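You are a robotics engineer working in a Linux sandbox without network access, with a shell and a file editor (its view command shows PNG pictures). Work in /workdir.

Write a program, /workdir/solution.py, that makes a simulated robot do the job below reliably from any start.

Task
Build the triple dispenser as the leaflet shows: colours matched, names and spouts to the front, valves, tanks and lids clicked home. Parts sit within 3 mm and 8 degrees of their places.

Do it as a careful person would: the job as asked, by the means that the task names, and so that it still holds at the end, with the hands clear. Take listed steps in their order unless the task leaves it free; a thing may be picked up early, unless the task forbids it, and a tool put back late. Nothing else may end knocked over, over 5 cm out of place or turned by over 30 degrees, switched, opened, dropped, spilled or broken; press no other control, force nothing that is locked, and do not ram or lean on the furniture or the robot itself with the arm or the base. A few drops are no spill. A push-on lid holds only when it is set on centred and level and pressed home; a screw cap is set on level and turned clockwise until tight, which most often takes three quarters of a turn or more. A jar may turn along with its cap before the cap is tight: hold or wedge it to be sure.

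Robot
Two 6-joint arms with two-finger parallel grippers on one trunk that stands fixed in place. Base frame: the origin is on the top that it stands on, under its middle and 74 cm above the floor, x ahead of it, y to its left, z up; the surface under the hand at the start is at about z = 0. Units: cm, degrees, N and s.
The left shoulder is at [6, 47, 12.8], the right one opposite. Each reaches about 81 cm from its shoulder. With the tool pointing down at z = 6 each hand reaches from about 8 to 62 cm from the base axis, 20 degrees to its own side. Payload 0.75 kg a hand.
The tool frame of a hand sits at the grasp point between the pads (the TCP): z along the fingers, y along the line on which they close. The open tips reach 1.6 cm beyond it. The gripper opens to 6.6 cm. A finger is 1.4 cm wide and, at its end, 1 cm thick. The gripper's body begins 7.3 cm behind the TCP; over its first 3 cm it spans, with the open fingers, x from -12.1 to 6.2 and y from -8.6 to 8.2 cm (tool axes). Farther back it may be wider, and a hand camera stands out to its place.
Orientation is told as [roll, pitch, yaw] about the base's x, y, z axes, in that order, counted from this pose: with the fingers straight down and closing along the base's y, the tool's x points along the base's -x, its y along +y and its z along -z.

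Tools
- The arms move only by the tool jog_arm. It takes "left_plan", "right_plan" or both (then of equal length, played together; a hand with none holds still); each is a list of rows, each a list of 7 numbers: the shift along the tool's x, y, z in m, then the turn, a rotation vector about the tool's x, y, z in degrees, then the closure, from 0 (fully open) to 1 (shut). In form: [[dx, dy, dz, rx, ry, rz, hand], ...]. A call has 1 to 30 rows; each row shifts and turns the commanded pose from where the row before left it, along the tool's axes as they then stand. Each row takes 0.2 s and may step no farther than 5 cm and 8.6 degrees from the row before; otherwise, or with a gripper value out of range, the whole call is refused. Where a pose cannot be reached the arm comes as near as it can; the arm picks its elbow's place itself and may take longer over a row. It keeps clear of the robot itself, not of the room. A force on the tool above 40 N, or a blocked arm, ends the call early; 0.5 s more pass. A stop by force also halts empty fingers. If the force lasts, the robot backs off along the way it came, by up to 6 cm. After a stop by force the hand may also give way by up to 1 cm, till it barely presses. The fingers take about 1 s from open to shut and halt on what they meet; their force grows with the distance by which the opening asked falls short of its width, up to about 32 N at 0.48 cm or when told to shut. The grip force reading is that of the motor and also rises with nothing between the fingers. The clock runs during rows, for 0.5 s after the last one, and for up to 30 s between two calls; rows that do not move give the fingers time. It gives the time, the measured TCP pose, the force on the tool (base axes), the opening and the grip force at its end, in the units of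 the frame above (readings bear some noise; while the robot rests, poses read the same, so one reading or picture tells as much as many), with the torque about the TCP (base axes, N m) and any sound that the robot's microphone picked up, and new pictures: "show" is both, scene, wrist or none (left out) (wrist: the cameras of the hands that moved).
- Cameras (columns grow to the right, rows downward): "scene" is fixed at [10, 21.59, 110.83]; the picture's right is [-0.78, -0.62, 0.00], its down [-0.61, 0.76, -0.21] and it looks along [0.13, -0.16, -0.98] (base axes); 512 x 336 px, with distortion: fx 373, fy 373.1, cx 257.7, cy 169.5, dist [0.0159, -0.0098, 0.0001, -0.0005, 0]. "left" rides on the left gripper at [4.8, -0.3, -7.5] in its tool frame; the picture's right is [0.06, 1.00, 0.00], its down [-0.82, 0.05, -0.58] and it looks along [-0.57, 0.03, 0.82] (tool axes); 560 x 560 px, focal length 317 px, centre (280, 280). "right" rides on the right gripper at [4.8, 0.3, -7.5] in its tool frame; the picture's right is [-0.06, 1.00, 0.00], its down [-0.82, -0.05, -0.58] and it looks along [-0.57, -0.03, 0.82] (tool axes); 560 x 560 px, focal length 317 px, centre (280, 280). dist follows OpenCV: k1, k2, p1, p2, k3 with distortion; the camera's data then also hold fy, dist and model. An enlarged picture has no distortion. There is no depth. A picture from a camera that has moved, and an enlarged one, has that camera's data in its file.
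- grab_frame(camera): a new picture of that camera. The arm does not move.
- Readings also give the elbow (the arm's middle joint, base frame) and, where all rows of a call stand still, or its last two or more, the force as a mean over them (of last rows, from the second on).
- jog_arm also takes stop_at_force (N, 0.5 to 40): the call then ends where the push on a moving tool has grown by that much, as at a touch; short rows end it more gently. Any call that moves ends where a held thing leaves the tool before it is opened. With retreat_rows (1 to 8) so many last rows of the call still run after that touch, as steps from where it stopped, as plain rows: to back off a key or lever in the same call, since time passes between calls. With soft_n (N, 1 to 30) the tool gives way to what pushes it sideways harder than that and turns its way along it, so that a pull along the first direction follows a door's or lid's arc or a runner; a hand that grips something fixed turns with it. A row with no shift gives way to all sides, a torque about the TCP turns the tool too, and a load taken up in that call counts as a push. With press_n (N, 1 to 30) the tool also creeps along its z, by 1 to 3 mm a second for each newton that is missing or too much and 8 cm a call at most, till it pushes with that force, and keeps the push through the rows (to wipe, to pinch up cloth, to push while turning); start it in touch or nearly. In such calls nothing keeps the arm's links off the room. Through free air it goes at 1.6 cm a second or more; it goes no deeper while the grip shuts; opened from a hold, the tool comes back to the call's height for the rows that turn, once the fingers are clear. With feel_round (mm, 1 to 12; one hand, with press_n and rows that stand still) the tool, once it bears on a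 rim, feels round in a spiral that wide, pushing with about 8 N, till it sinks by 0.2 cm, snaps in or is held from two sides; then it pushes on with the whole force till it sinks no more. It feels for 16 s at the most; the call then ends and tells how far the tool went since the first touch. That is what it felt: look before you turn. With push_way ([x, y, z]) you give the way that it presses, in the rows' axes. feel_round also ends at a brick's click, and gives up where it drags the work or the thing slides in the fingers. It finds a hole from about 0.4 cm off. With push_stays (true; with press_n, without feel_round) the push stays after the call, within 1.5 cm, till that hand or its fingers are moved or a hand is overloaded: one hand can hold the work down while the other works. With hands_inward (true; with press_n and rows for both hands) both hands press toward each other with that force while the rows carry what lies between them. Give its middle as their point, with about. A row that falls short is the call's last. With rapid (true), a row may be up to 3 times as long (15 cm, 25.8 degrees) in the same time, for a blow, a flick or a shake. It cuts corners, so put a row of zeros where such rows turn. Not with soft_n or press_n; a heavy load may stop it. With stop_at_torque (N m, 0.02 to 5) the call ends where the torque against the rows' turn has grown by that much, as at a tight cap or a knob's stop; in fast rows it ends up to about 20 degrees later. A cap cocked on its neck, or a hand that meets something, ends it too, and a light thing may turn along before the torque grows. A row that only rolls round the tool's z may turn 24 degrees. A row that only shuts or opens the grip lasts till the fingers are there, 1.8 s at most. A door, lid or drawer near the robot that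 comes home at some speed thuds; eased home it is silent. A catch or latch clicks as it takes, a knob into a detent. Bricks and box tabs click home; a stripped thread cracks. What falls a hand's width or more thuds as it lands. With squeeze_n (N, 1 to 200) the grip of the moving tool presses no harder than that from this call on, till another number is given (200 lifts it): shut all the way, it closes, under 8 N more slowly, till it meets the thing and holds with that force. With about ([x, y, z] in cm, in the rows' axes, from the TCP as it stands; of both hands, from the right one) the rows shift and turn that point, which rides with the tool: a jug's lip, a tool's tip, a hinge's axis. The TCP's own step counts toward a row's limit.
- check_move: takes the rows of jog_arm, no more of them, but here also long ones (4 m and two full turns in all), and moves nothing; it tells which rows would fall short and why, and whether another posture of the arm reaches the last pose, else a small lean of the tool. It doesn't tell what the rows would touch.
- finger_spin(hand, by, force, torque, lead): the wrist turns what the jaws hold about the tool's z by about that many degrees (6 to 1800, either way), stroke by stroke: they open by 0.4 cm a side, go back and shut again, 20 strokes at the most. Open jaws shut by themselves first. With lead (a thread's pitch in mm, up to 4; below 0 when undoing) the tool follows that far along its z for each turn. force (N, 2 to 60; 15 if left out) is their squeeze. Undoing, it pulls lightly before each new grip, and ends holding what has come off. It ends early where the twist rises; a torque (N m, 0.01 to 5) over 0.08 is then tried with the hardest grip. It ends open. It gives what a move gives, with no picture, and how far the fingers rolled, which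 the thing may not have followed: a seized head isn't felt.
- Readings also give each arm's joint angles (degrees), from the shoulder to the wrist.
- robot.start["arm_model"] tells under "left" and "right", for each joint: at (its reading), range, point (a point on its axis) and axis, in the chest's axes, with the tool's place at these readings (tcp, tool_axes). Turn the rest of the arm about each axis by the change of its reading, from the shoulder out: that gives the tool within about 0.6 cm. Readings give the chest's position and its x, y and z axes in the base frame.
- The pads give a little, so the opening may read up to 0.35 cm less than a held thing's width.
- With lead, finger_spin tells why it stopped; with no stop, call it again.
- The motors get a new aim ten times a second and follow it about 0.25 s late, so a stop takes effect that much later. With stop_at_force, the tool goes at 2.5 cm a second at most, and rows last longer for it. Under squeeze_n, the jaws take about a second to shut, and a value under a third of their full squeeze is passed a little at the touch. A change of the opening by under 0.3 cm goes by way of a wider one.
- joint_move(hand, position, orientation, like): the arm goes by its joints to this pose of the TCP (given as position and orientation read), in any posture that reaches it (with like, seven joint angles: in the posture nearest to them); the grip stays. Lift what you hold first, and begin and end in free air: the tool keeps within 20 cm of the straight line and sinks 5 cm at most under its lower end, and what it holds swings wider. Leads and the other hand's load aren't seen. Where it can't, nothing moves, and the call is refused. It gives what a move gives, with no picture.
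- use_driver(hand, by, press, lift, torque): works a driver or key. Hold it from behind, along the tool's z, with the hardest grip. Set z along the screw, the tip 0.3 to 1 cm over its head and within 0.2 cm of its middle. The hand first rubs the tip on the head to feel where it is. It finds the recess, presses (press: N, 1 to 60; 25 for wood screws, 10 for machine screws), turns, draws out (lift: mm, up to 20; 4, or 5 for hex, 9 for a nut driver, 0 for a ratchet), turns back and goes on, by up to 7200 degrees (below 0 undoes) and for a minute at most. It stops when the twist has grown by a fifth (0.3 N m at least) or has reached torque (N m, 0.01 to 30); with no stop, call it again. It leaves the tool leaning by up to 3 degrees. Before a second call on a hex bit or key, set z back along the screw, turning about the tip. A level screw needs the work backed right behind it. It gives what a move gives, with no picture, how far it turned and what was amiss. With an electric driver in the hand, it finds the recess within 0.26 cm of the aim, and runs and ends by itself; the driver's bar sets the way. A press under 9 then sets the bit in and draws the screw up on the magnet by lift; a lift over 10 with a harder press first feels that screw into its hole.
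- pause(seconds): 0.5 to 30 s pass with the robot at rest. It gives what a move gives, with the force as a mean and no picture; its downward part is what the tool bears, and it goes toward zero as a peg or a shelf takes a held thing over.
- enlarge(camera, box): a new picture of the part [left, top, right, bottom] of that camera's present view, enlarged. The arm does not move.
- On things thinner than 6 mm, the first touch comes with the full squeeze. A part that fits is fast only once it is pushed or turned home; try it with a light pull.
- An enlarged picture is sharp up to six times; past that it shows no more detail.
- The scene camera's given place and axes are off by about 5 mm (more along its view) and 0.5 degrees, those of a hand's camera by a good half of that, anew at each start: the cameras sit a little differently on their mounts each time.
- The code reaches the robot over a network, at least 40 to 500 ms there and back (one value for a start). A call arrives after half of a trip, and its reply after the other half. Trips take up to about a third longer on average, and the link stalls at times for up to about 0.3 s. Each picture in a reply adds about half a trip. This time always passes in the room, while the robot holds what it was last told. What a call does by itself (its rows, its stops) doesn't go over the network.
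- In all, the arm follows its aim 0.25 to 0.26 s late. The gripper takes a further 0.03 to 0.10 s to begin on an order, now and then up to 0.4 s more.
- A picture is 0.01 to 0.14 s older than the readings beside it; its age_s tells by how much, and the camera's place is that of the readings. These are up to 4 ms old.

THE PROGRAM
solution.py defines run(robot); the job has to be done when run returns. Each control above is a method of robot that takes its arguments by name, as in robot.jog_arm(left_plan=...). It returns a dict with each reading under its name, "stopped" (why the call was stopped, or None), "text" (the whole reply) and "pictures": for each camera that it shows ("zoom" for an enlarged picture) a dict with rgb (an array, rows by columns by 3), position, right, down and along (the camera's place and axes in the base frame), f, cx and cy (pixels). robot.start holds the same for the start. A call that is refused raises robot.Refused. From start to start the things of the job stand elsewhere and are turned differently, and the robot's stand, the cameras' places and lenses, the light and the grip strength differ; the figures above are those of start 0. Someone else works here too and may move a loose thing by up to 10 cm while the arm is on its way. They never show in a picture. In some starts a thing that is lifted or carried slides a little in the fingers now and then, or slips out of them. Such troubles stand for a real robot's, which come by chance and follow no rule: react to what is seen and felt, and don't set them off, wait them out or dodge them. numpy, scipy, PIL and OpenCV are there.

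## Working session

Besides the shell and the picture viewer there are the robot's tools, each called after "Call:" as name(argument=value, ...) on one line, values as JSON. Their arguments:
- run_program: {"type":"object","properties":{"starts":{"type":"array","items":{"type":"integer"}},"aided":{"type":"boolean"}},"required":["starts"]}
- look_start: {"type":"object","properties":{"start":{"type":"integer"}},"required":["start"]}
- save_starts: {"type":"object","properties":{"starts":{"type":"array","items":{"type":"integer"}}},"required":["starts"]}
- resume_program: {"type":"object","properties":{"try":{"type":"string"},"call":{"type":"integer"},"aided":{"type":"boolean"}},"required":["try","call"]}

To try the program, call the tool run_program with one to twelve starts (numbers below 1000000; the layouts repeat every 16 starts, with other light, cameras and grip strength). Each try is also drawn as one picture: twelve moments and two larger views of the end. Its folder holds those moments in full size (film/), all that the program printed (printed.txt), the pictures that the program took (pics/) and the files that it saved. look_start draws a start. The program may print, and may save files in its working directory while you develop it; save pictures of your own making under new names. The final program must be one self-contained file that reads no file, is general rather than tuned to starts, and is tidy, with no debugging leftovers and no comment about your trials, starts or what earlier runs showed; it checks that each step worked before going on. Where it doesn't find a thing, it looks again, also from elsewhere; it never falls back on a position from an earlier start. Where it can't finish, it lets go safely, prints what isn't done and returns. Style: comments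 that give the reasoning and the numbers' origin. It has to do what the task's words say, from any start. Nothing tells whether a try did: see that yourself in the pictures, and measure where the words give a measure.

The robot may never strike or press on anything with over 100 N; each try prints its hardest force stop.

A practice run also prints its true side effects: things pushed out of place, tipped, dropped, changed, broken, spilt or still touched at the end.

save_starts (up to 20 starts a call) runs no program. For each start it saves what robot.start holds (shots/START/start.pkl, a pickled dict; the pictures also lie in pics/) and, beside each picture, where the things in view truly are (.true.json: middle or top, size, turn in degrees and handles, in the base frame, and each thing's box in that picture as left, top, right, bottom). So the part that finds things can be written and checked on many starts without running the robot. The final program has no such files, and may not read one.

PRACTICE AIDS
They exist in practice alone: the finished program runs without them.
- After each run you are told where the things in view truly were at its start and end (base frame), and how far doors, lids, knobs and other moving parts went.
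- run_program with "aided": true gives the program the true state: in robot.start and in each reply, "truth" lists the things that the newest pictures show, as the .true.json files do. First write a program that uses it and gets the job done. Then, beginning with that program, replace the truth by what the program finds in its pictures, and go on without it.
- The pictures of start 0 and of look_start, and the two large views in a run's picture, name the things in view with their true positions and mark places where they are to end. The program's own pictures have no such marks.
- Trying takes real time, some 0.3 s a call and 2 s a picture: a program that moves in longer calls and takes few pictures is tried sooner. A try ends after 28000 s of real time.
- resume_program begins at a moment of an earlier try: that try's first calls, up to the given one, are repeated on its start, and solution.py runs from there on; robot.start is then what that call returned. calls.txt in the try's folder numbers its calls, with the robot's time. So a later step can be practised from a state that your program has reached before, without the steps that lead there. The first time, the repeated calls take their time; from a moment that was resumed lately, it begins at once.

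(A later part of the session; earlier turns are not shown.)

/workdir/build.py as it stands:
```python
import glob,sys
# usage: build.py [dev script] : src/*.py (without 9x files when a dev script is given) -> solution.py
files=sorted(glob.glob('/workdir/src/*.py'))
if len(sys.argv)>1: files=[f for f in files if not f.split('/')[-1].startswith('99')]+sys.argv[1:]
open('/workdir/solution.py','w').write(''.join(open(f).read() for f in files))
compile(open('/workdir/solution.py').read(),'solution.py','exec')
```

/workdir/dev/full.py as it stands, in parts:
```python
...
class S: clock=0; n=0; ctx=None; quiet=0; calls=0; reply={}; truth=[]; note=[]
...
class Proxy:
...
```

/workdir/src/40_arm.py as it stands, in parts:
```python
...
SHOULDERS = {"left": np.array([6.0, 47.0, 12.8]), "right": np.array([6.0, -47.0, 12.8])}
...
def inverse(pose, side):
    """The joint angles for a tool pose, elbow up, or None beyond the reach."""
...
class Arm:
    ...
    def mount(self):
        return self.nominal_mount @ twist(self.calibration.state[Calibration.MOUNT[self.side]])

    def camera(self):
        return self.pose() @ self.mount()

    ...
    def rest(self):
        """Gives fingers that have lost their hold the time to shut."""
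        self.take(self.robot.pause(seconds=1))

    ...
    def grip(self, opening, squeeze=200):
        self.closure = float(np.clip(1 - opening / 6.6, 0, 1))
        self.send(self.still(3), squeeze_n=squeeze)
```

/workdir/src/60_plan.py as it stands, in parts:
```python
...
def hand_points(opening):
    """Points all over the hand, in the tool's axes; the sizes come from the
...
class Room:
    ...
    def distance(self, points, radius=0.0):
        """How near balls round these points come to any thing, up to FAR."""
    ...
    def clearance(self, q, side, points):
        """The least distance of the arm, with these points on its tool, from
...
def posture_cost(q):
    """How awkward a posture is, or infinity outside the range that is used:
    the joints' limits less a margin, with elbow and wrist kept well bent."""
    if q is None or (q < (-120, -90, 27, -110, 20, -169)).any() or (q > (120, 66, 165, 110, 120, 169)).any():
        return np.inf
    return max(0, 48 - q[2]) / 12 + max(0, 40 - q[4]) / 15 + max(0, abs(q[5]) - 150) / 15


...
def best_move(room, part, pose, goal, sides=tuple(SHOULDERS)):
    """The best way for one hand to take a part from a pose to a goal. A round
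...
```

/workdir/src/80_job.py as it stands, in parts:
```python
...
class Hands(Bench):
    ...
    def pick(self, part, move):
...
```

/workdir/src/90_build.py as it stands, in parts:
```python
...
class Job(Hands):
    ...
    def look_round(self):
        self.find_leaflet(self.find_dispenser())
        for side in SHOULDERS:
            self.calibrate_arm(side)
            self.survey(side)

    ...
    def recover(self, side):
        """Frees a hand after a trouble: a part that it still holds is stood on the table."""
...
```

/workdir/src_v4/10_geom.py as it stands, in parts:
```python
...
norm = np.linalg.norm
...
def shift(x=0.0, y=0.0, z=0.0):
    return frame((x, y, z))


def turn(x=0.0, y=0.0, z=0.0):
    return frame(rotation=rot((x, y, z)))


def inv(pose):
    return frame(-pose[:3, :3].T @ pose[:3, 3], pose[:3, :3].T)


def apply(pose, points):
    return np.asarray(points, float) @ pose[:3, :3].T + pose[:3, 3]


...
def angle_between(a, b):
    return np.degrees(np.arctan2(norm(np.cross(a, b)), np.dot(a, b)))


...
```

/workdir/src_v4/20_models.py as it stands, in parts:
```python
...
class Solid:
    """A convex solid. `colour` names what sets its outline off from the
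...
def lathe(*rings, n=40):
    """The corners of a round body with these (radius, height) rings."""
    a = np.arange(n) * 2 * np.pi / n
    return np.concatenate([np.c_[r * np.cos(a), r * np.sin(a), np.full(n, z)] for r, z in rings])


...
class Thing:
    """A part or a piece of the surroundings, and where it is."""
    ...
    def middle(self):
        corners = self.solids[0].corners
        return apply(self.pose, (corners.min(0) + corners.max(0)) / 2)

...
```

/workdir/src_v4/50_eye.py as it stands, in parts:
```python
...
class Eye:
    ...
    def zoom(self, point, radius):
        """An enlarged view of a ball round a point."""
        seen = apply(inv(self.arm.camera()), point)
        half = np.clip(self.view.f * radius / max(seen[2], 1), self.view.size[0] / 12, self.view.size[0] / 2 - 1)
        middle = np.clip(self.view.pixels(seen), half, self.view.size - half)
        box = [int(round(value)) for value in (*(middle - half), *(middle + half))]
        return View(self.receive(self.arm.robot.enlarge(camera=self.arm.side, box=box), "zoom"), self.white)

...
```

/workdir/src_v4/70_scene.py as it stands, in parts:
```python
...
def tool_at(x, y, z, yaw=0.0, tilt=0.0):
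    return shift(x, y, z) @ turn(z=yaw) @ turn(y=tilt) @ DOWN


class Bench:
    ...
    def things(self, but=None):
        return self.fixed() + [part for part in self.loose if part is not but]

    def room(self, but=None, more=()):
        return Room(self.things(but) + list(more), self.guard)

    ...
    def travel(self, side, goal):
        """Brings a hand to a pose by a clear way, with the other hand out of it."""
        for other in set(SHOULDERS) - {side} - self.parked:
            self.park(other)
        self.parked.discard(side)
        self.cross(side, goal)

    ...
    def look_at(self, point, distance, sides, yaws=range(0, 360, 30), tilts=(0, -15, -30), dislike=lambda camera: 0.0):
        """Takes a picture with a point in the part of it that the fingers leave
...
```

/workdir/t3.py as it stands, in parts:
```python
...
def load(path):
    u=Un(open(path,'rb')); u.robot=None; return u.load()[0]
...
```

Call:
run_program(starts=[135,136], aided=true)

```text
start 135: the program ran to its end; ended at 609 s after 379 calls; force stops 0; side effects: none; picture: runs/044_start135/film.png
truly, at the start (base frame, cm): name plate middle [41.3, -1.7, 1.2], turned 35.0 degrees; rubber seal middle [54.4, 49.4, 0.5], turned 102.0 degrees; strainer middle [18.9, -25.4, 1.5], turned -148.0 degrees; name plate middle [39.6, -17.1, 1.2], turned -85.0 degrees; rubber seal middle [49.1, 40.0, 0.5], turned -53.0 degrees; strainer middle [42.2, 16.5, 1.5], turned -70.0 degrees; name plate middle [53.7, -23.6, 1.2], turned 4.0 degrees; rubber seal middle [34.0, 50.5, 0.5], turned 107.0 degrees; strainer middle [23.6, -4.8, 1.5], turned -179.0 degrees; dosing valve middle [19.5, 52.2, 2.6], turned -107.0 degrees; dispenser tank middle [33.5, 41.5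, 4.0], turned -85.0 degrees; tank lid middle [36.0, -26.0, 1.2], turned -84.0 degrees; dosing valve middle [21.8, 34.7, 2.6], turned -66.0 degrees; dispenser tank middle [34.8, 59.5, 4.0], turned -91.0 degrees; tank lid middle [31.9, -5.5, 1.2], turned -83.0 degrees; dosing valve middle [23.0, 44.3, 2.6], turned -97.0 degrees
truly, at the end (base frame, cm): name plate middle [43.1, -4.6, 1.2], turned 26.0 degrees; rubber seal middle [47.8, 31.6, 0.5], turned 93.0 degrees; strainer middle [19.8, -2.9, 2.1], turned 133.0 degrees; name plate middle [39.4, -16.7, 1.2], turned -92.0 degrees; rubber seal middle [42.3, 24.3, 0.5], turned -103.0 degrees; strainer middle [41.1, 19.3, 2.2], turned -72.0 degrees; name plate middle [47.7, -13.5, 0.7], turned -24.0 degrees; rubber seal middle [34.0, 50.8, 0.5], turned 105.0 degrees; strainer middle [23.3, -6.4, 1.5], turned -178.0 degrees; dosing valve middle [26.4, 45.5, 2.3], turned -3.0 degrees; dispenser tank middle [33.1, 44.9, 4.0], turned -114.0 degrees; tank lid middle [35.5, -26.3, 1.2], turned -82.0 degrees; dosing valve middle [17.5, 38.1, 2.6], turned -22.0 degrees; dispenser tank middle [40.7, 32.9, 4.0], turned -135.0 degrees; tank lid middle [37.8, -1.5, 1.2], turned -27.0 degrees; dosing valve middle [35.5, 36.8, 1.6], turned 176.0 degrees
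base [31.70 15.37 -0.05  0.25] n 18 least 15 fronts? 1 t 81.2
plate row 1/13 [37 -4 13] 
plate row 1/10 [ 32 -15  13] 
plate row 7/21 [41 -4 14] [([47.7, -13.5, 0.7], 90)]
valve row 10/18 [33 11 15] [([35.5, 36.8, 1.6], 140)]
valve row 2/11 [29 26 15] 
valve row 5/15 [31 40 15] [([26.4, 45.5, 2.3], 90)]
seal row 11/18 [35 17 15] 
seal row 3/25 [36 47 14] 
seal row 10/22 [44 24 23] 
tank row 3/16 [42 32 21] 
tank row 12/19 [33 18 21] 
tank the blue tank is not where it was
strainer row 2/10 [28  6 17] 
strainer row 9/16 [31  9 22] [([19.8, -2.9, 2.1], 74)]
strainer row 1/7 [36 15 18] [([41.1, 19.3, 2.2], 73)]
lid row 3/9 [ 24 -15  12] 
lid row 4/10 [32 12 19] [([37.8, -1.5, 1.2], 180)]
lid row 2/10 [32 -3 17]

start 136: the program ran to its end; ended at 675 s after 371 calls; force stops 0; side effects: none; picture: runs/044_start136/film.png
truly, at the start (base frame, cm): name plate middle [22.6, 15.8, 1.2], turned -23.0 degrees; rubber seal middle [44.4, 14.3, 0.5], turned 138.0 degrees; strainer middle [51.4, 22.3, 1.5], turned 1.0 degrees; name plate middle [50.8, -24.7, 1.2], turned 159.0 degrees; rubber seal middle [47.7, 56.3, 0.5], turned -58.0 degrees; strainer middle [16.6, -5.8, 1.5], turned 77.0 degrees; name plate middle [21.2, 3.1, 1.2], turned -40.0 degrees; rubber seal middle [44.9, 20.4, 0.5], turned -51.0 degrees; strainer middle [16.5, -14.9, 1.5], turned 121.0 degrees; dosing valve middle [31.6, 52.1, 2.6], turned -84.0 degrees; dispenser tank middle [39.9, 46.9, 4.0], turned -78.0 degrees; tank lid middle [33.3, -20.4, 1.2], turned -42.0 degrees; dosing valve middle [18.3, 32.9, 2.6], turned -102.0 degrees; dispenser tank middle [59.8, 42.8, 4.0], turned -105.0 degrees; tank lid middle [46.7, 3.5, 1.2], turned 59.0 degrees; dosing valve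 middle [27.9, 41.0, 2.6], turned -80.0 degrees
truly, at the end (base frame, cm): name plate middle [21.9, 18.7, 0.7], turned 72.0 degrees; rubber seal middle [44.2, 14.4, 0.5], turned 136.0 degrees; strainer middle [51.0, 24.4, 1.5], turned 22.0 degrees; name plate middle [50.6, -25.3, 1.2], turned 158.0 degrees; rubber seal middle [47.8, 55.8, 0.5], turned -50.0 degrees; strainer middle [20.2, -3.5, 1.5], turned 85.0 degrees; name plate middle [22.0, 6.7, 1.2], turned -50.0 degrees; rubber seal middle [44.5, 21.2, 0.5], turned -45.0 degrees; strainer middle [15.2, -19.1, 2.2], turned 146.0 degrees; dosing valve middle [31.8, 53.0, 3.6], turned -166.0 degrees; dispenser tank middle [33.0, 48.0, 2.4], turned -85.0 degrees; tank lid middle [28.4, -19.1, 1.2], turned -38.0 degrees; dosing valve middle [12.1, 28.5, 2.6], turned -91.0 degrees; dispenser tank middle [50.1, 30.1, 2.4], turned -50.0 degrees; tank lid middle [47.8, 5.4, 1.2], turned 62.0 degrees; dosing valve middle [34.4, 37.3, 2.6], turned -112.0 degrees
base [36.18 15.51 -0.06  0.05] n 18 least 18 fronts? 1 t 92.0
plate row 7/15 [27 23 13] [([21.9, 18.7, 0.7], 90)]
plate row 3/12 [ 36 -16  12] 
plate row 6/13 [27  7 13] 
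valve row 6/15 [38 19 15] 
valve the green valve is not where it was
valve row 1/15 [34 49 16] [([31.9, 52.6, 3.6], 90)]
seal row 2/10 [41 18 12] 
seal row 1/6 [36 16 12] 
seal row 2/17 [49 49 14] 
tank row 3/11 [42 18 18] 
tank row 5/13 [46 23 18] [([50.3, 29.9, 2.4], 90)]
tank row 2/10 [39 36 18] [([33.0, 48.0, 2.4], 90)]
strainer row 2/8 [ 24 -15  14] [([15.2, -19.1, 2.2], 73)]
strainer row 3/12 [28  3 17] 
strainer row 2/9 [43 18 18] 
lid row 1/9 [40 -4 13] 
lid row 3/13 [43  5 16] 
lid row 1/8 [ 28 -16  11]
```

```bash
cd /workdir; ls runs/044_start135/pics | wc -l; ls runs/044_start135/pics | tail -5; python3 - <<'E'
import json,glob,numpy as np,cv2
T={'135':[([47.7,-13.5,0.7]),[35.5,36.8,1.6],[26.4,45.5,2.3],[19.8,-2.9,2.1],[41.1,19.3,2.2],[37.8,-1.5,1.2]],'136':[[21.9,18.7,.7],[31.9,52.6,3.6],[50.3,29.9,2.4],[33,48,2.4],[15.2,-19.1,2.2]]}
tiles=[]
for s,ps in T.items():
    fs=sorted(glob.glob(f'/workdir/runs/044_start{s}/pics/*.true.json'))
    print(len(fs))
    for p in ps:
        c=[]
        for f in fs:
            for t in json.load(open(f))['things']:
                if np.linalg.norm(np.subtract(t['centre'],p))<.5 and t['tilt']>3 and 'box' in t and 'zoom' not in f: c.append((t['box'][2]-t['box'][0],f,t))
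        print(p,len(c),c and max(c,key=lambda c:c[0])[1:])
E
```

```text
238
420_right.png
424_right.json
424_right.png
426_right.json
426_right.png
0
[47.7, -13.5, 0.7] 0 []
[35.5, 36.8, 1.6] 0 []
[26.4, 45.5, 2.3] 0 []
[19.8, -2.9, 2.1] 0 []
[41.1, 19.3, 2.2] 0 []
[37.8, -1.5, 1.2] 0 []
0
[21.9, 18.7, 0.7] 0 []
[31.9, 52.6, 3.6] 0 []
[50.3, 29.9, 2.4] 0 []
[33, 48, 2.4] 0 []
[15.2, -19.1, 2.2] 0 []
```

```bash
cd /workdir && cat > tv.py <<'E'
import json,glob,numpy as np,cv2
T={'135':[([47.7,-13.5,0.7]),[35.5,36.8,1.6],[26.4,45.5,2.3],[19.8,-2.9,2.1],[41.1,19.3,2.2],[37.8,-1.5,1.2]],'136':[[21.9,18.7,.7],[31.9,52.6,3.6],[50.3,29.9,2.4],[33,48,2.4],[15.2,-19.1,2.2]]}
tiles=[]
for s,ps in T.items():
    fs=sorted(f for f in glob.glob(f'/workdir/runs/044_start{s}/pics/*.json') if 'left' in f or 'right' in f)
    for p in ps:
        c=[]
        for f in fs:
            d=json.load(open(f))
            if 'position' not in d: continue
            v=np.subtract(p,d['position']); z=v@d['along']
            if z<5: continue
            u=280+317*np.array([v@d['right'],v@d['down']])/z
            if 60<u[0]<500 and 50<u[1]<190: c.append((f,u,z))
        for f,u,z in c[-2:]:
            im=cv2.imread(f[:-5]+'.png'); h=int(317*7/z); M=np.float32([[100/h,0,100-u[0]*100/h],[0,100/h,100-u[1]*100/h]])
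            tiles.append(cv2.warpAffine(im,M,(200,200),flags=cv2.INTER_CUBIC))
while len(tiles)%6: tiles.append(np.zeros((200,200,3),np.uint8))
cv2.imwrite('v/m.png',np.vstack([np.hstack(tiles[i:i+6]) for i in range(0,len(tiles),6)]))
E
python3 tv.py
```

```text
(no output)
```

View /workdir/v/m.png

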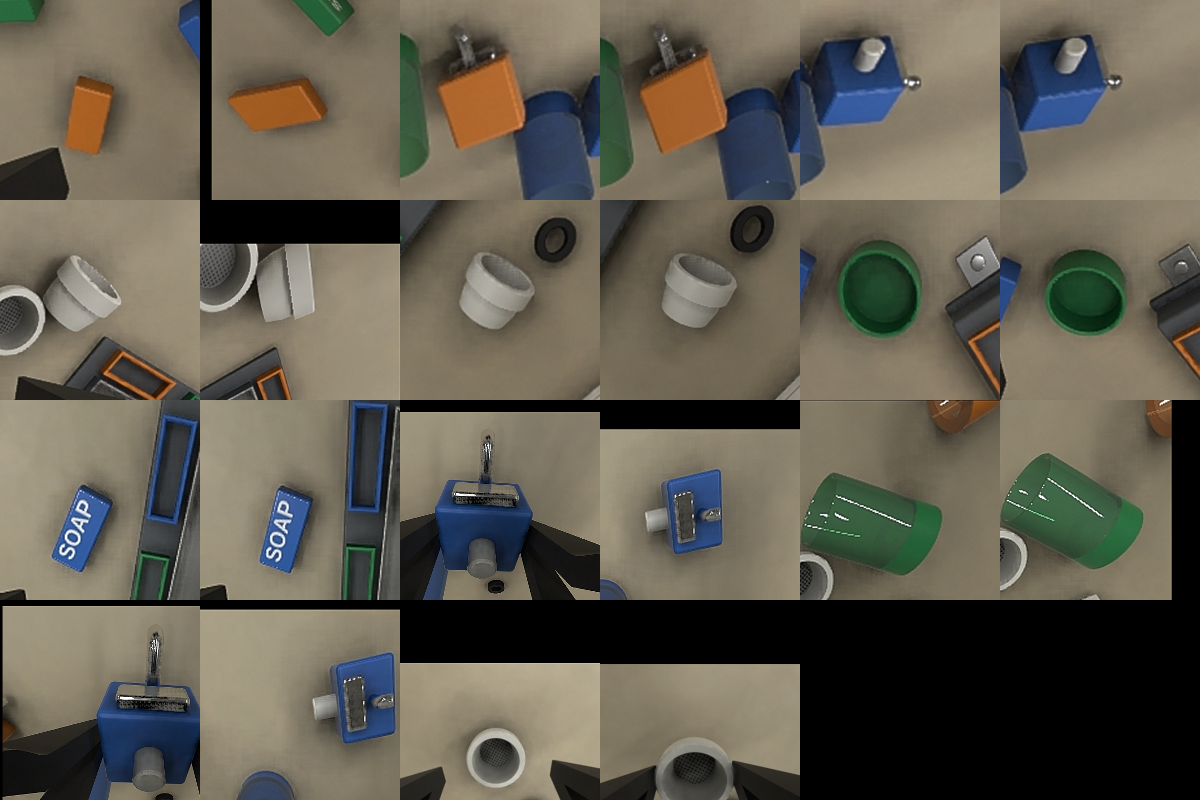

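```bash
cd /workdir && cat > dev/e45.py <<'E'

import random
def run(robot):
    job=Job(Proxy(robot)); job.look_round(); rnd=random.Random(int(job.calibration.state[1]*1000))
    parts=sorted(job.loose,key=lambda p:rnd.random()); old=[p.middle() for p in parts]; data=[]; onbase=0
    for part in parts:
        if part not in job.loose or (part.kind=='seal' and onbase>=4): continue
        try:
            m=best_move(job.room(but=part),part,part.pose,part.pose)
            if not m.side: continue
            job.pick(part,m); arm=job.arms[m.side]; eye=job.eyes[m.side]; room=job.room()
            base=part.kind=='seal' or (onbase<4 and rnd.random()<.25)
            for _ in range(300):
                place=apply(job.calibration.base(),(rnd.uniform(-9,1),rnd.uniform(-10,10),0)) if base else np.array([rnd.uniform(18,48),rnd.uniform(-30,50),0])
                if not base and room.distance(np.array([place]),3)<2: continue
                tool=tool_at(*(place+(0,0,rnd.uniform(9,13)+3*base+4*(part.kind=='tank'))),rnd.uniform(-180,180),0)@turn(x=rnd.uniform(-30,30),y=rnd.uniform(-50,50))
                q=inverse(tool,m.side)
                if posture_cost(q)<1.5 and room.clearance(q,m.side,hand_points(6.6))[0]>2: break
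            job.travel(m.side,tool); onbase+=base
            job.held=None; arm.grip(6.6); arm.rest()
            rec=dict(kind=part.kind,colour=part.colour,where=place,shots=[])
            def shot(eye,view): return dict(image=(view.image*100).clip(0,255).astype(np.uint8),f=view.f,centre=view.centre,camera=eye.arm.camera(),fingers=inv(eye.arm.mount()))
            eye=job.look_at(place,30,[m.side]) or job.look_at(place,30,SHOULDERS); rec['wide']=shot(eye,eye.view)
            c=[t for t in S.truth if part.kind in t['name'].split()[-1] and all(norm(np.subtract(t['centre'],o))>.7 for o in old)]
            if not c: print(part.kind,'not seen'); continue
            t=min(c,key=lambda t:norm(t['centre']-place)); rec['truth']=t; point=np.array(t['centre']); old.append(point)
            ways=[]
            def dislike(camera):
                way=camera[:3,3]-point
                return sum(max(0,55-angle_between(way,o))/10 for o in ways)+(angle_between(way,(0,0,1))/15 if not ways else 0)+5*(job.room().distance(point+np.outer(np.linspace(.3,1,8),way))<1.5)
            for k in range(4):
                e=job.look_at(point,21,[eye.arm.side],tilts=(0,-20,20,-35,35),dislike=dislike)
                if e: ways.append(e.arm.camera()[:3,3]-point); rec['shots'].append(shot(e,e.zoom(point,7)))
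            rec['known']=[(t.kind,t.colour,t.pose,[(s.corners,s.colour,s.hole) for s in t.solids]) for t in job.things()]
            data.append(rec); pickle.dump(data,open('drops.pkl','wb'))
            job.surroundings.append(Thing('junk',None,shift(*point),[Solid(lathe((2,-1),(2,1),n=8))]))
            print(part.kind[:3]+str(rec['truth']['tilt'])+'B'*base,end=' ')
        except Trouble as e:
            print(part.kind,e); job.last_place=np.array([25.,20,0]); job.recover(m.side)
E
cat dev/full.py dev/e45.py > dev/x.py; python3 build.py dev/x.py
```

```text
(no output)
```

Call:
run_program(starts=[137,138,139,140], aided=true)

```text
start 137: the program ran to its end; ended at 825 s after 461 calls; force stops 0; side effects: none; picture: runs/045_start137/film.png
truly, at the start (base frame, cm): name plate middle [12.8, -19.1, 1.2], turned 150.0 degrees; rubber seal middle [25.1, 43.2, 0.5], turned -89.0 degrees; strainer middle [23.0, -6.3, 1.5], turned 94.0 degrees; name plate middle [14.9, 11.2, 1.2], turned 158.0 degrees; rubber seal middle [37.8, 20.8, 0.5], turned -171.0 degrees; strainer middle [25.0, -24.3, 1.5], turned 62.0 degrees; name plate middle [51.0, -26.4, 1.2], turned 9.0 degrees; rubber seal middle [53.1, 44.7, 0.5], turned -74.0 degrees; strainer middle [42.0, 10.0, 1.5], turned -102.0 degrees; dosing valve middle [28.5, 54.3, 2.6], turned 157.0 degrees; dispenser tank middle [52.1, 38.6, 4.0], turned -4.0 degrees; tank lid middle [41.5, -30.6, 1.2], turned -176.0 degrees; dosing valve middle [17.6, 36.0, 2.6], turned -80.0 degrees; dispenser tank middle [40.4, 49.9, 4.0], turned -109.0 degrees; tank lid middle [41.0, -4.8, 1.2], turned -107.0 degrees; dosing valve middle [28.2, 36.2, 2.6], turned -57.0 degrees
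truly, at the end (base frame, cm): name plate middle [24.6, -23.0, 0.7], turned -133.0 degrees; rubber seal middle [25.1, 43.2, 0.5], turned -89.0 degrees; strainer middle [31.3, -12.2, 1.5], turned 157.0 degrees; name plate middle [38.0, 20.7, 0.7], turned 100.0 degrees; rubber seal middle [15.8, -3.8, 0.5], turned -142.0 degrees; strainer middle [34.2, -22.9, 1.5], turned 62.0 degrees; name plate middle [39.9, -21.4, 0.7], turned -156.0 degrees; rubber seal middle [53.1, 44.7, 0.5], turned -74.0 degrees; strainer middle [40.2, 4.9, 1.5], turned -96.0 degrees; dosing valve middle [3.0, 30.5, 2.3], turned 35.0 degrees; dispenser tank middle [41.1, 9.7, 2.4], turned -111.0 degrees; tank lid middle [21.0, -14.0, 1.2], turned -36.0 degrees; dosing valve middle [36.1, 46.8, 2.6], turned -27.0 degrees; dispenser tank middle [38.2, 39.5, 2.4], turned 20.0 degrees; tank lid middle [38.9, -16.3, 1.2], turned -172.0 degrees; dosing valve middle [24.5, 14.9, 3.9], turned -1.0 degrees
base [31.63 15.08 -0.11  0.07] n 18 least 18 fronts? 0 t 102.0
lid not seen
lid0 val0B val66B strainer the strainer is not where it was
lid180 pla90 pla90 sea180B tan90 tan90 strainer the strainer is not where it was
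val0 str0 tank not seen
plate not seen

start 138: the program ran to its end; ended at 969 s after 498 calls; force stops 0; side effects: none; picture: runs/045_start138/film.png
truly, at the start (base frame, cm): name plate middle [49.9, -11.7, 1.2], turned -57.0 degrees; rubber seal middle [51.3, -1.4, 0.5], turned -23.0 degrees; strainer middle [44.2, -0.2, 1.5], turned -130.0 degrees; name plate middle [62.6, -30.4, 1.2], turned 174.0 degrees; rubber seal middle [31.7, 33.7, 0.5], turned 176.0 degrees; strainer middle [14.1, -8.3, 1.5], turned 142.0 degrees; name plate middle [23.1, -4.1, 1.2], turned 67.0 degrees; rubber seal middle [46.4, 16.1, 0.5], turned -177.0 degrees; strainer middle [35.9, -50.2, 1.5], turned 23.0 degrees; dosing valve middle [18.3, 32.6, 2.6], turned -102.0 degrees; dispenser tank middle [39.8, 21.3, 4.0], turned -84.0 degrees; tank lid middle [49.9, -30.2, 1.2], turned -53.0 degrees; dosing valve middle [19.4, 9.3, 2.6], turned -139.0 degrees; dispenser tank middle [46.4, 29.1, 4.0], turned -79.0 degrees; tank lid middle [38.3, -19.0, 1.2], turned 133.0 degrees; dosing valve middle [18.1, 19.2, 2.6], turned 17.0 degrees
truly, at the end (base frame, cm): name plate middle [29.8, 8.6, 2.1], turned 39.0 degrees; rubber seal middle [43.3, -8.0, 0.5], turned 68.0 degrees; strainer middle [32.6, -26.9, 1.5], turned 126.0 degrees; rubber seal middle [31.7, 33.7, 0.5], turned 176.0 degrees; strainer middle [15.6, -20.8, 1.5], turned -161.0 degrees; name plate middle [31.0, 4.0, 1.5], turned -83.0 degrees; strainer middle [29.1, -18.4, 2.2], turned -67.0 degrees; dosing valve middle [41.2, 51.4, 2.6], turned 125.0 degrees; dispenser tank middle [44.3, 15.1, 2.4], turned 19.0 degrees; tank lid middle [24.1, -5.1, 1.9], turned 107.0 degrees; dosing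 valve middle [19.4, 9.3, 2.6], turned -139.0 degrees; dispenser tank middle [35.3, 16.8, 2.4], turned 84.0 degrees; tank lid middle [16.7, 3.1, 1.2], turned -50.0 degrees; dosing valve middle [31.2, -3.7, 3.5], turned -1.0 degrees; dispenser tank middle [51.2, 35.6, 2.4], turned -86.0 degrees; tank lid middle [51.0, -25.0, 1.2], turned 115.0 degrees
base [36.11 -0.36 -0.04 -0.58] n 18 least 16 fronts? 1 t 106.0
val145B sea0B val0 tan90 tan90 str0 tan90 str73 pla90B pla90 pla98B str180 lid0 lid180 lid161

start 139: the program ran to its end; ended at 942 s after 476 calls; force stops 0; side effects: none; picture: runs/045_start139/film.png
truly, at the start (base frame, cm): name plate middle [17.8, -23.3, 1.2], turned 150.0 degrees; rubber seal middle [53.9, 3.9, 0.5], turned -169.0 degrees; strainer middle [49.8, -16.3, 1.5], turned -50.0 degrees; name plate middle [53.0, -25.2, 1.2], turned -170.0 degrees; rubber seal middle [50.7, 56.0, 0.5], turned -76.0 degrees; strainer middle [16.0, 2.0, 1.5], turned 50.0 degrees; name plate middle [24.6, -20.6, 1.2], turned 104.0 degrees; rubber seal middle [52.5, 17.2, 0.5], turned 21.0 degrees; strainer middle [46.5, 0.8, 1.5], turned 20.0 degrees; dosing valve middle [30.9, 50.6, 2.6], turned 137.0 degrees; dispenser tank middle [54.5, 39.5, 4.0], turned -112.0 degrees; tank lid middle [44.1, -35.7, 1.2], turned -118.0 degrees; dosing valve middle [33.2, 29.0, 2.6], turned -62.0 degrees; dispenser tank middle [46.5, 50.1, 4.0], turned -101.0 degrees; tank lid middle [36.1, -11.5, 1.2], turned 175.0 degrees; dosing valve middle [31.6, 39.4, 2.6], turned -82.0 degrees
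truly, at the end (base frame, cm): name plate middle [10.2, -30.6, 1.2], turned -22.0 degrees; rubber seal middle [31.1, 3.0, 2.1], turned 98.0 degrees; strainer middle [46.2, -19.7, 1.5], turned 3.0 degrees; name plate middle [39.1, -32.0, 0.7], turned -80.0 degrees; rubber seal middle [50.7, 56.0, 0.5], turned -76.0 degrees; strainer middle [17.8, 15.7, 1.5], turned -29.0 degrees; name plate middle [30.1, 20.1, 2.2], turned 136.0 degrees; rubber seal middle [52.5, 17.2, 0.5], turned 21.0 degrees; strainer middle [47.9, 4.0, 1.5], turned 4.0 degrees; dosing valve middle [43.8, 11.6, 3.6], turned 134.0 degrees; dispenser tank middle [41.6, 54.8, 2.4], turned 145.0 degrees; tank lid middle [36.7, -21.7, 1.2], turned 13.0 degrees; dosing valve middle [28.8, 6.5, 4.4], turned -81.0 degrees; dispenser tank middle [22.3, 23.4, 4.0], turned -101.0 degrees; tank lid middle [43.8, -2.7, 1.2], turned -77.0 degrees; dosing valve middle [29.7, 38.8, 2.3], turned 41.0 degrees
base [36.77  9.84 -0.03 -0.65] n 17 least 12 fronts? 1 t 106.7
lid not seen
str0 val16B pla90 tan0 lid0 sea90B lid180 val90 pla180 pla88B tank not seen
str0 val90 tan90

start 140: the program ran to its end; ended at 1081 s after 539 calls; force stops 0; side effects: none; picture: runs/045_start140/film.png
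truly, at the start (base frame, cm): name plate middle [17.5, 3.0, 1.2], turned -28.0 degrees; rubber seal middle [25.0, 48.5, 0.5], turned 35.0 degrees; strainer middle [50.3, 24.6, 1.5], turned -146.0 degrees; name plate middle [54.1, -11.5, 1.2], turned -109.0 degrees; rubber seal middle [43.5, 23.2, 0.5], turned -110.0 degrees; strainer middle [45.4, 1.8, 1.5], turned -66.0 degrees; name plate middle [23.6, -10.6, 1.2], turned -144.0 degrees; rubber seal middle [21.0, 21.3, 0.5], turned -178.0 degrees; strainer middle [35.1, -21.1, 1.5], turned -72.0 degrees; dosing valve middle [21.7, 37.0, 2.6], turned -4.0 degrees; dispenser tank middle [57.3, 36.2, 4.0], turned -86.0 degrees; tank lid middle [50.7, -29.9, 1.2], turned -25.0 degrees; dosing valve middle [30.9, 30.5, 2.6], turned -103.0 degrees; dispenser tank middle [54.5, 47.3, 4.0], turned -63.0 degrees; tank lid middle [31.9, -9.7, 1.2], turned -67.0 degrees; dosing valve middle [30.3, 39.6, 2.6], turned -79.0 degrees
truly, at the end (base frame, cm): 
base [36.62  9.79 -0.01 -0.52] n 18 least 17 fronts? 0 t 107.2
lid180 val90B tan90 sea90B lid0 pla90 str73 pla90 sea15B str180B str0 val0 lid not seen
tan51 plate the orange plate is not where it was
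tan0 val0
```

```bash
cd /workdir; cat > tv.py <<'E'
import pickle,glob,numpy as np,cv2,sys
D=[r for f in sorted(glob.glob('runs/045_*/drops.pkl')) for r in pickle.load(open(f,'rb'))]
print(len(D),D[0]['shots'][0]['image'].shape)
rows=[]
for i,r in enumerate(D):
    if r['kind'] not in sys.argv[1:]: continue
    t=[cv2.resize(np.clip(s['image'][:,:,::-1]*1.6,0,255).astype(np.uint8),None,fx=1,fy=1) for s in r['shots']]
    t=[cv2.resize(x[x.shape[0]//8:-x.shape[0]//8,x.shape[1]//8:-x.shape[1]//8],(150,150),interpolation=cv2.INTER_AREA) for x in t]
    while len(t)<4: t.append(np.zeros((150,150,3),np.uint8))
    im=np.hstack(t); cv2.putText(im,'%d:%d'%(i,r['truth']['tilt']),(2,14),0,.5,(0,255,255),1); rows.append(im)
if len(rows)%2: rows.append(rows[0]*0)
cv2.imwrite('v/m.png',np.vstack([np.hstack(rows[i:i+2]) for i in range(0,len(rows),2)]))
E
python3 tv.py strainer seal
```

```text
54 (560, 560, 3)
```

View /workdir/v/m.png

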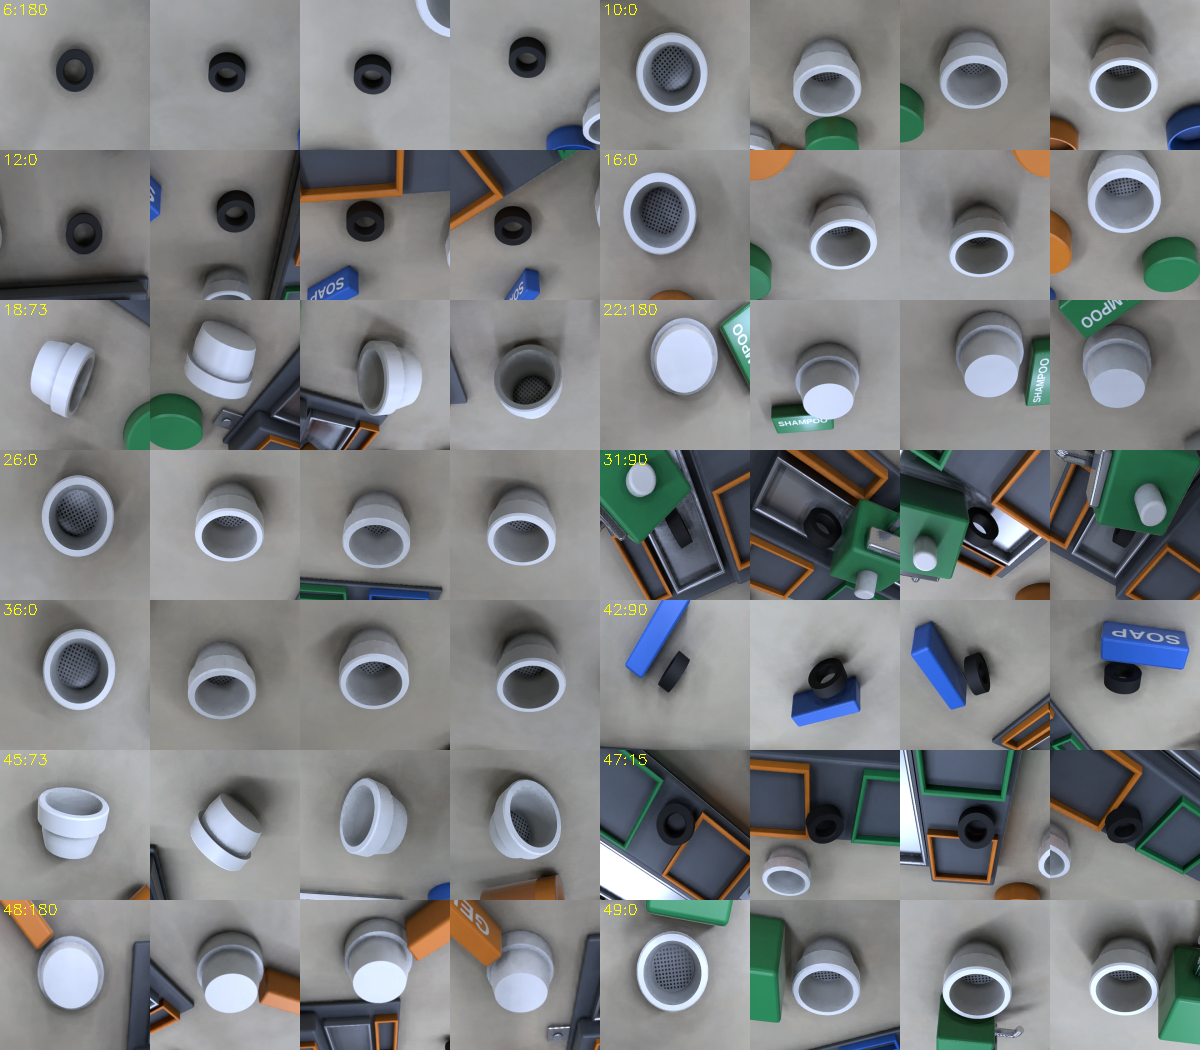

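```bash
cd /workdir && python3 tv.py lid tank && cp v/m.png v/m1.png && python3 tv.py plate valve
```

```text
54 (560, 560, 3)
54 (560, 560, 3)
```

View /workdir/v/m1.png

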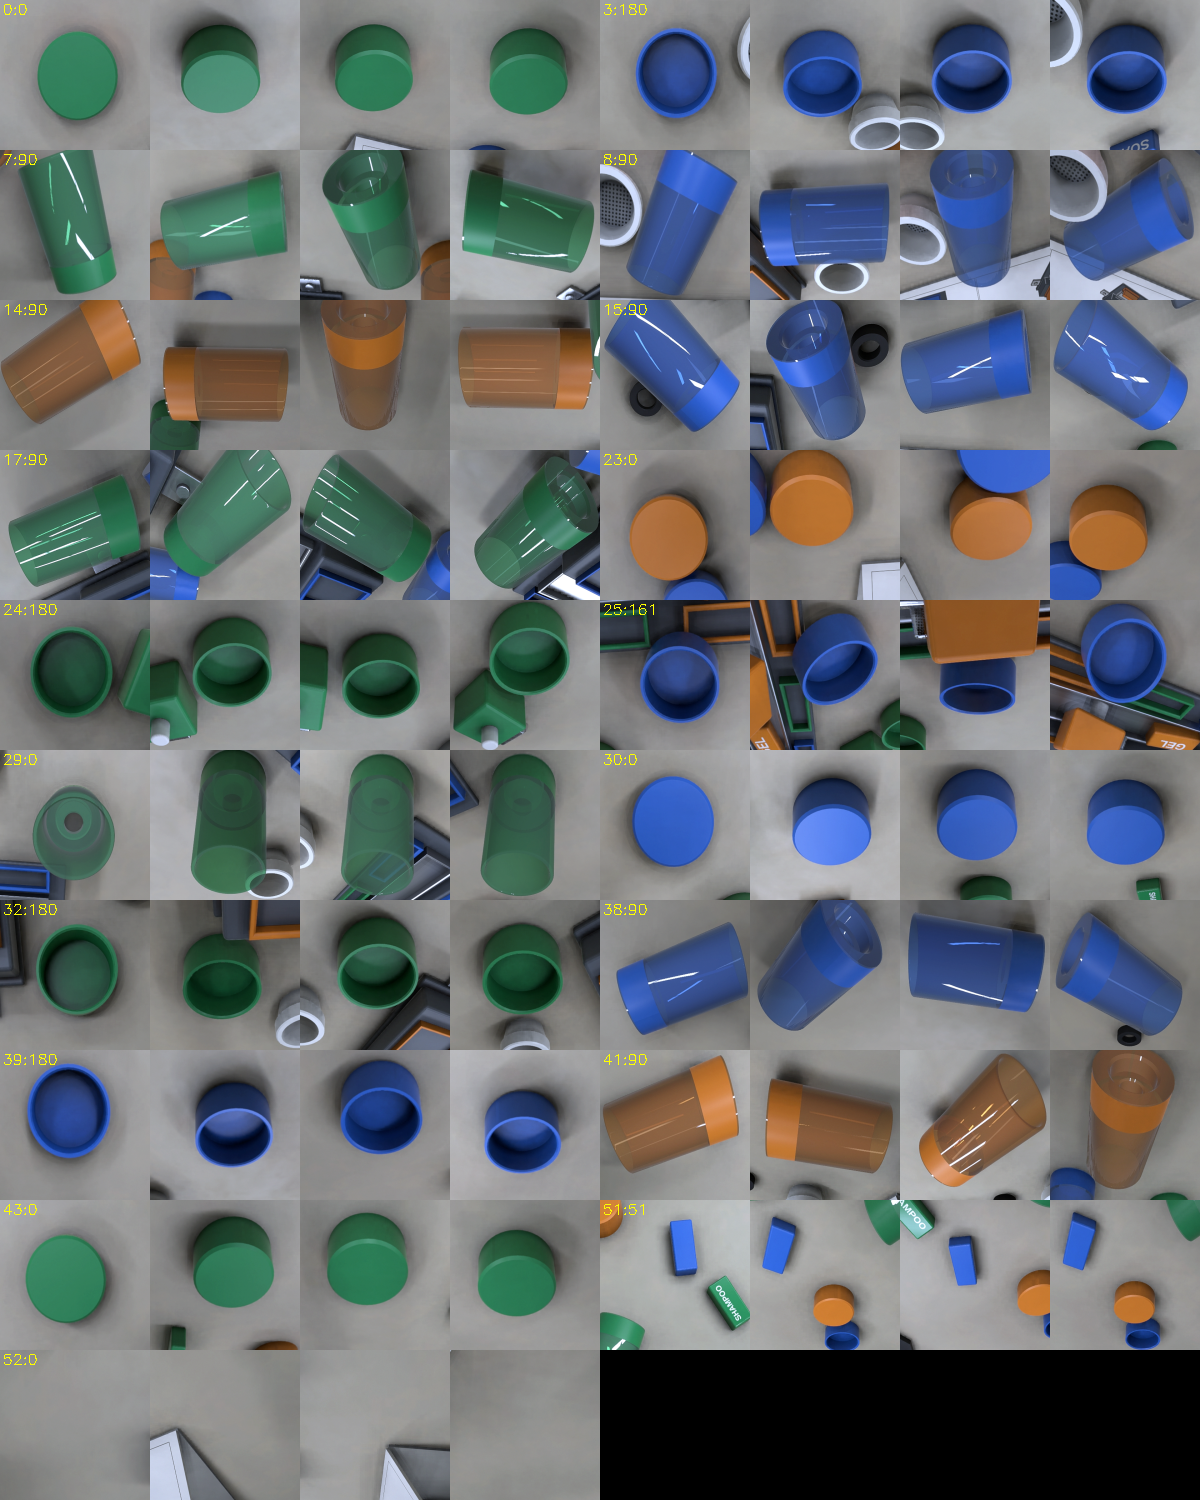

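View /workdir/v/m.png

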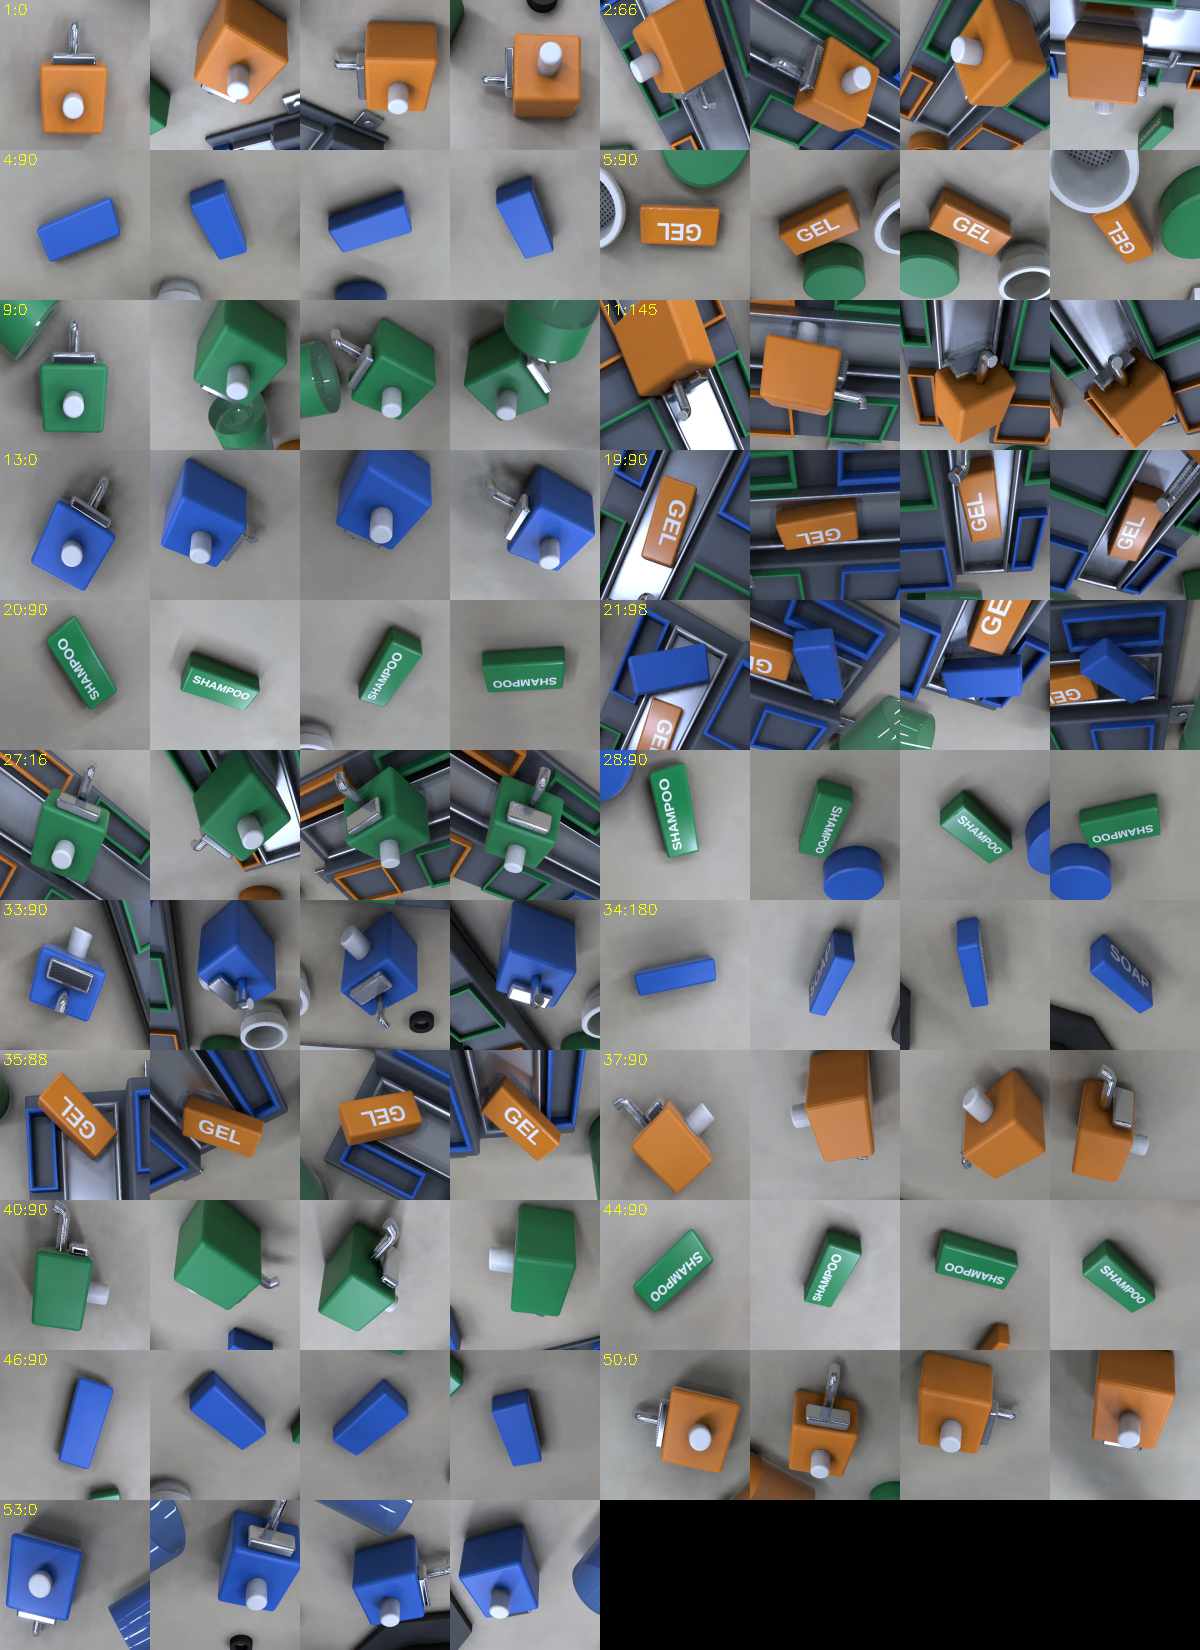

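```bash
cd /workdir && cat > tv2.py <<'E'
import pickle,glob,numpy as np,cv2,sys
D=[r for f in sorted(glob.glob('runs/045_*/drops.pkl')) for r in pickle.load(open(f,'rb'))]
rows=[]
for i in (10,18,22,45,48):
    r=D[i]; a=[];b=[]
    for s in r['shots']:
        im=cv2.resize(s['image'],(150,150),interpolation=cv2.INTER_AREA)/100.
        R,G,B=np.moveaxis(im,-1,0); m=im.mean(2)
        a.append(np.clip((B-R)/m/.2+.2,0,1)); b.append(np.clip(m/1.6,0,1))
    rows.append(np.hstack(a+b))
cv2.imwrite('v/m.png',(np.vstack(rows)*255).astype(np.uint8))
for s in range(16):
    im=cv2.imread(f'shots/{s}/pics/000_left.png')[:200].reshape(-1,3); print(np.median(im,0)[::-1],end=' ')
E
python3 tv2.py
```

```text
[146. 123.  96.] [131. 131. 114.] [110. 104.  92.] [130. 121.  92.] [141. 127. 110.] [145. 127. 108.] [135. 126. 107.] [133. 130. 116.] [137. 124. 103.] [152. 146. 126.] [123. 111.  94.] [125. 112.  98.] [145. 131. 102.] [133. 124. 106.] [157. 143. 121.] [144. 129. 102.] 
```

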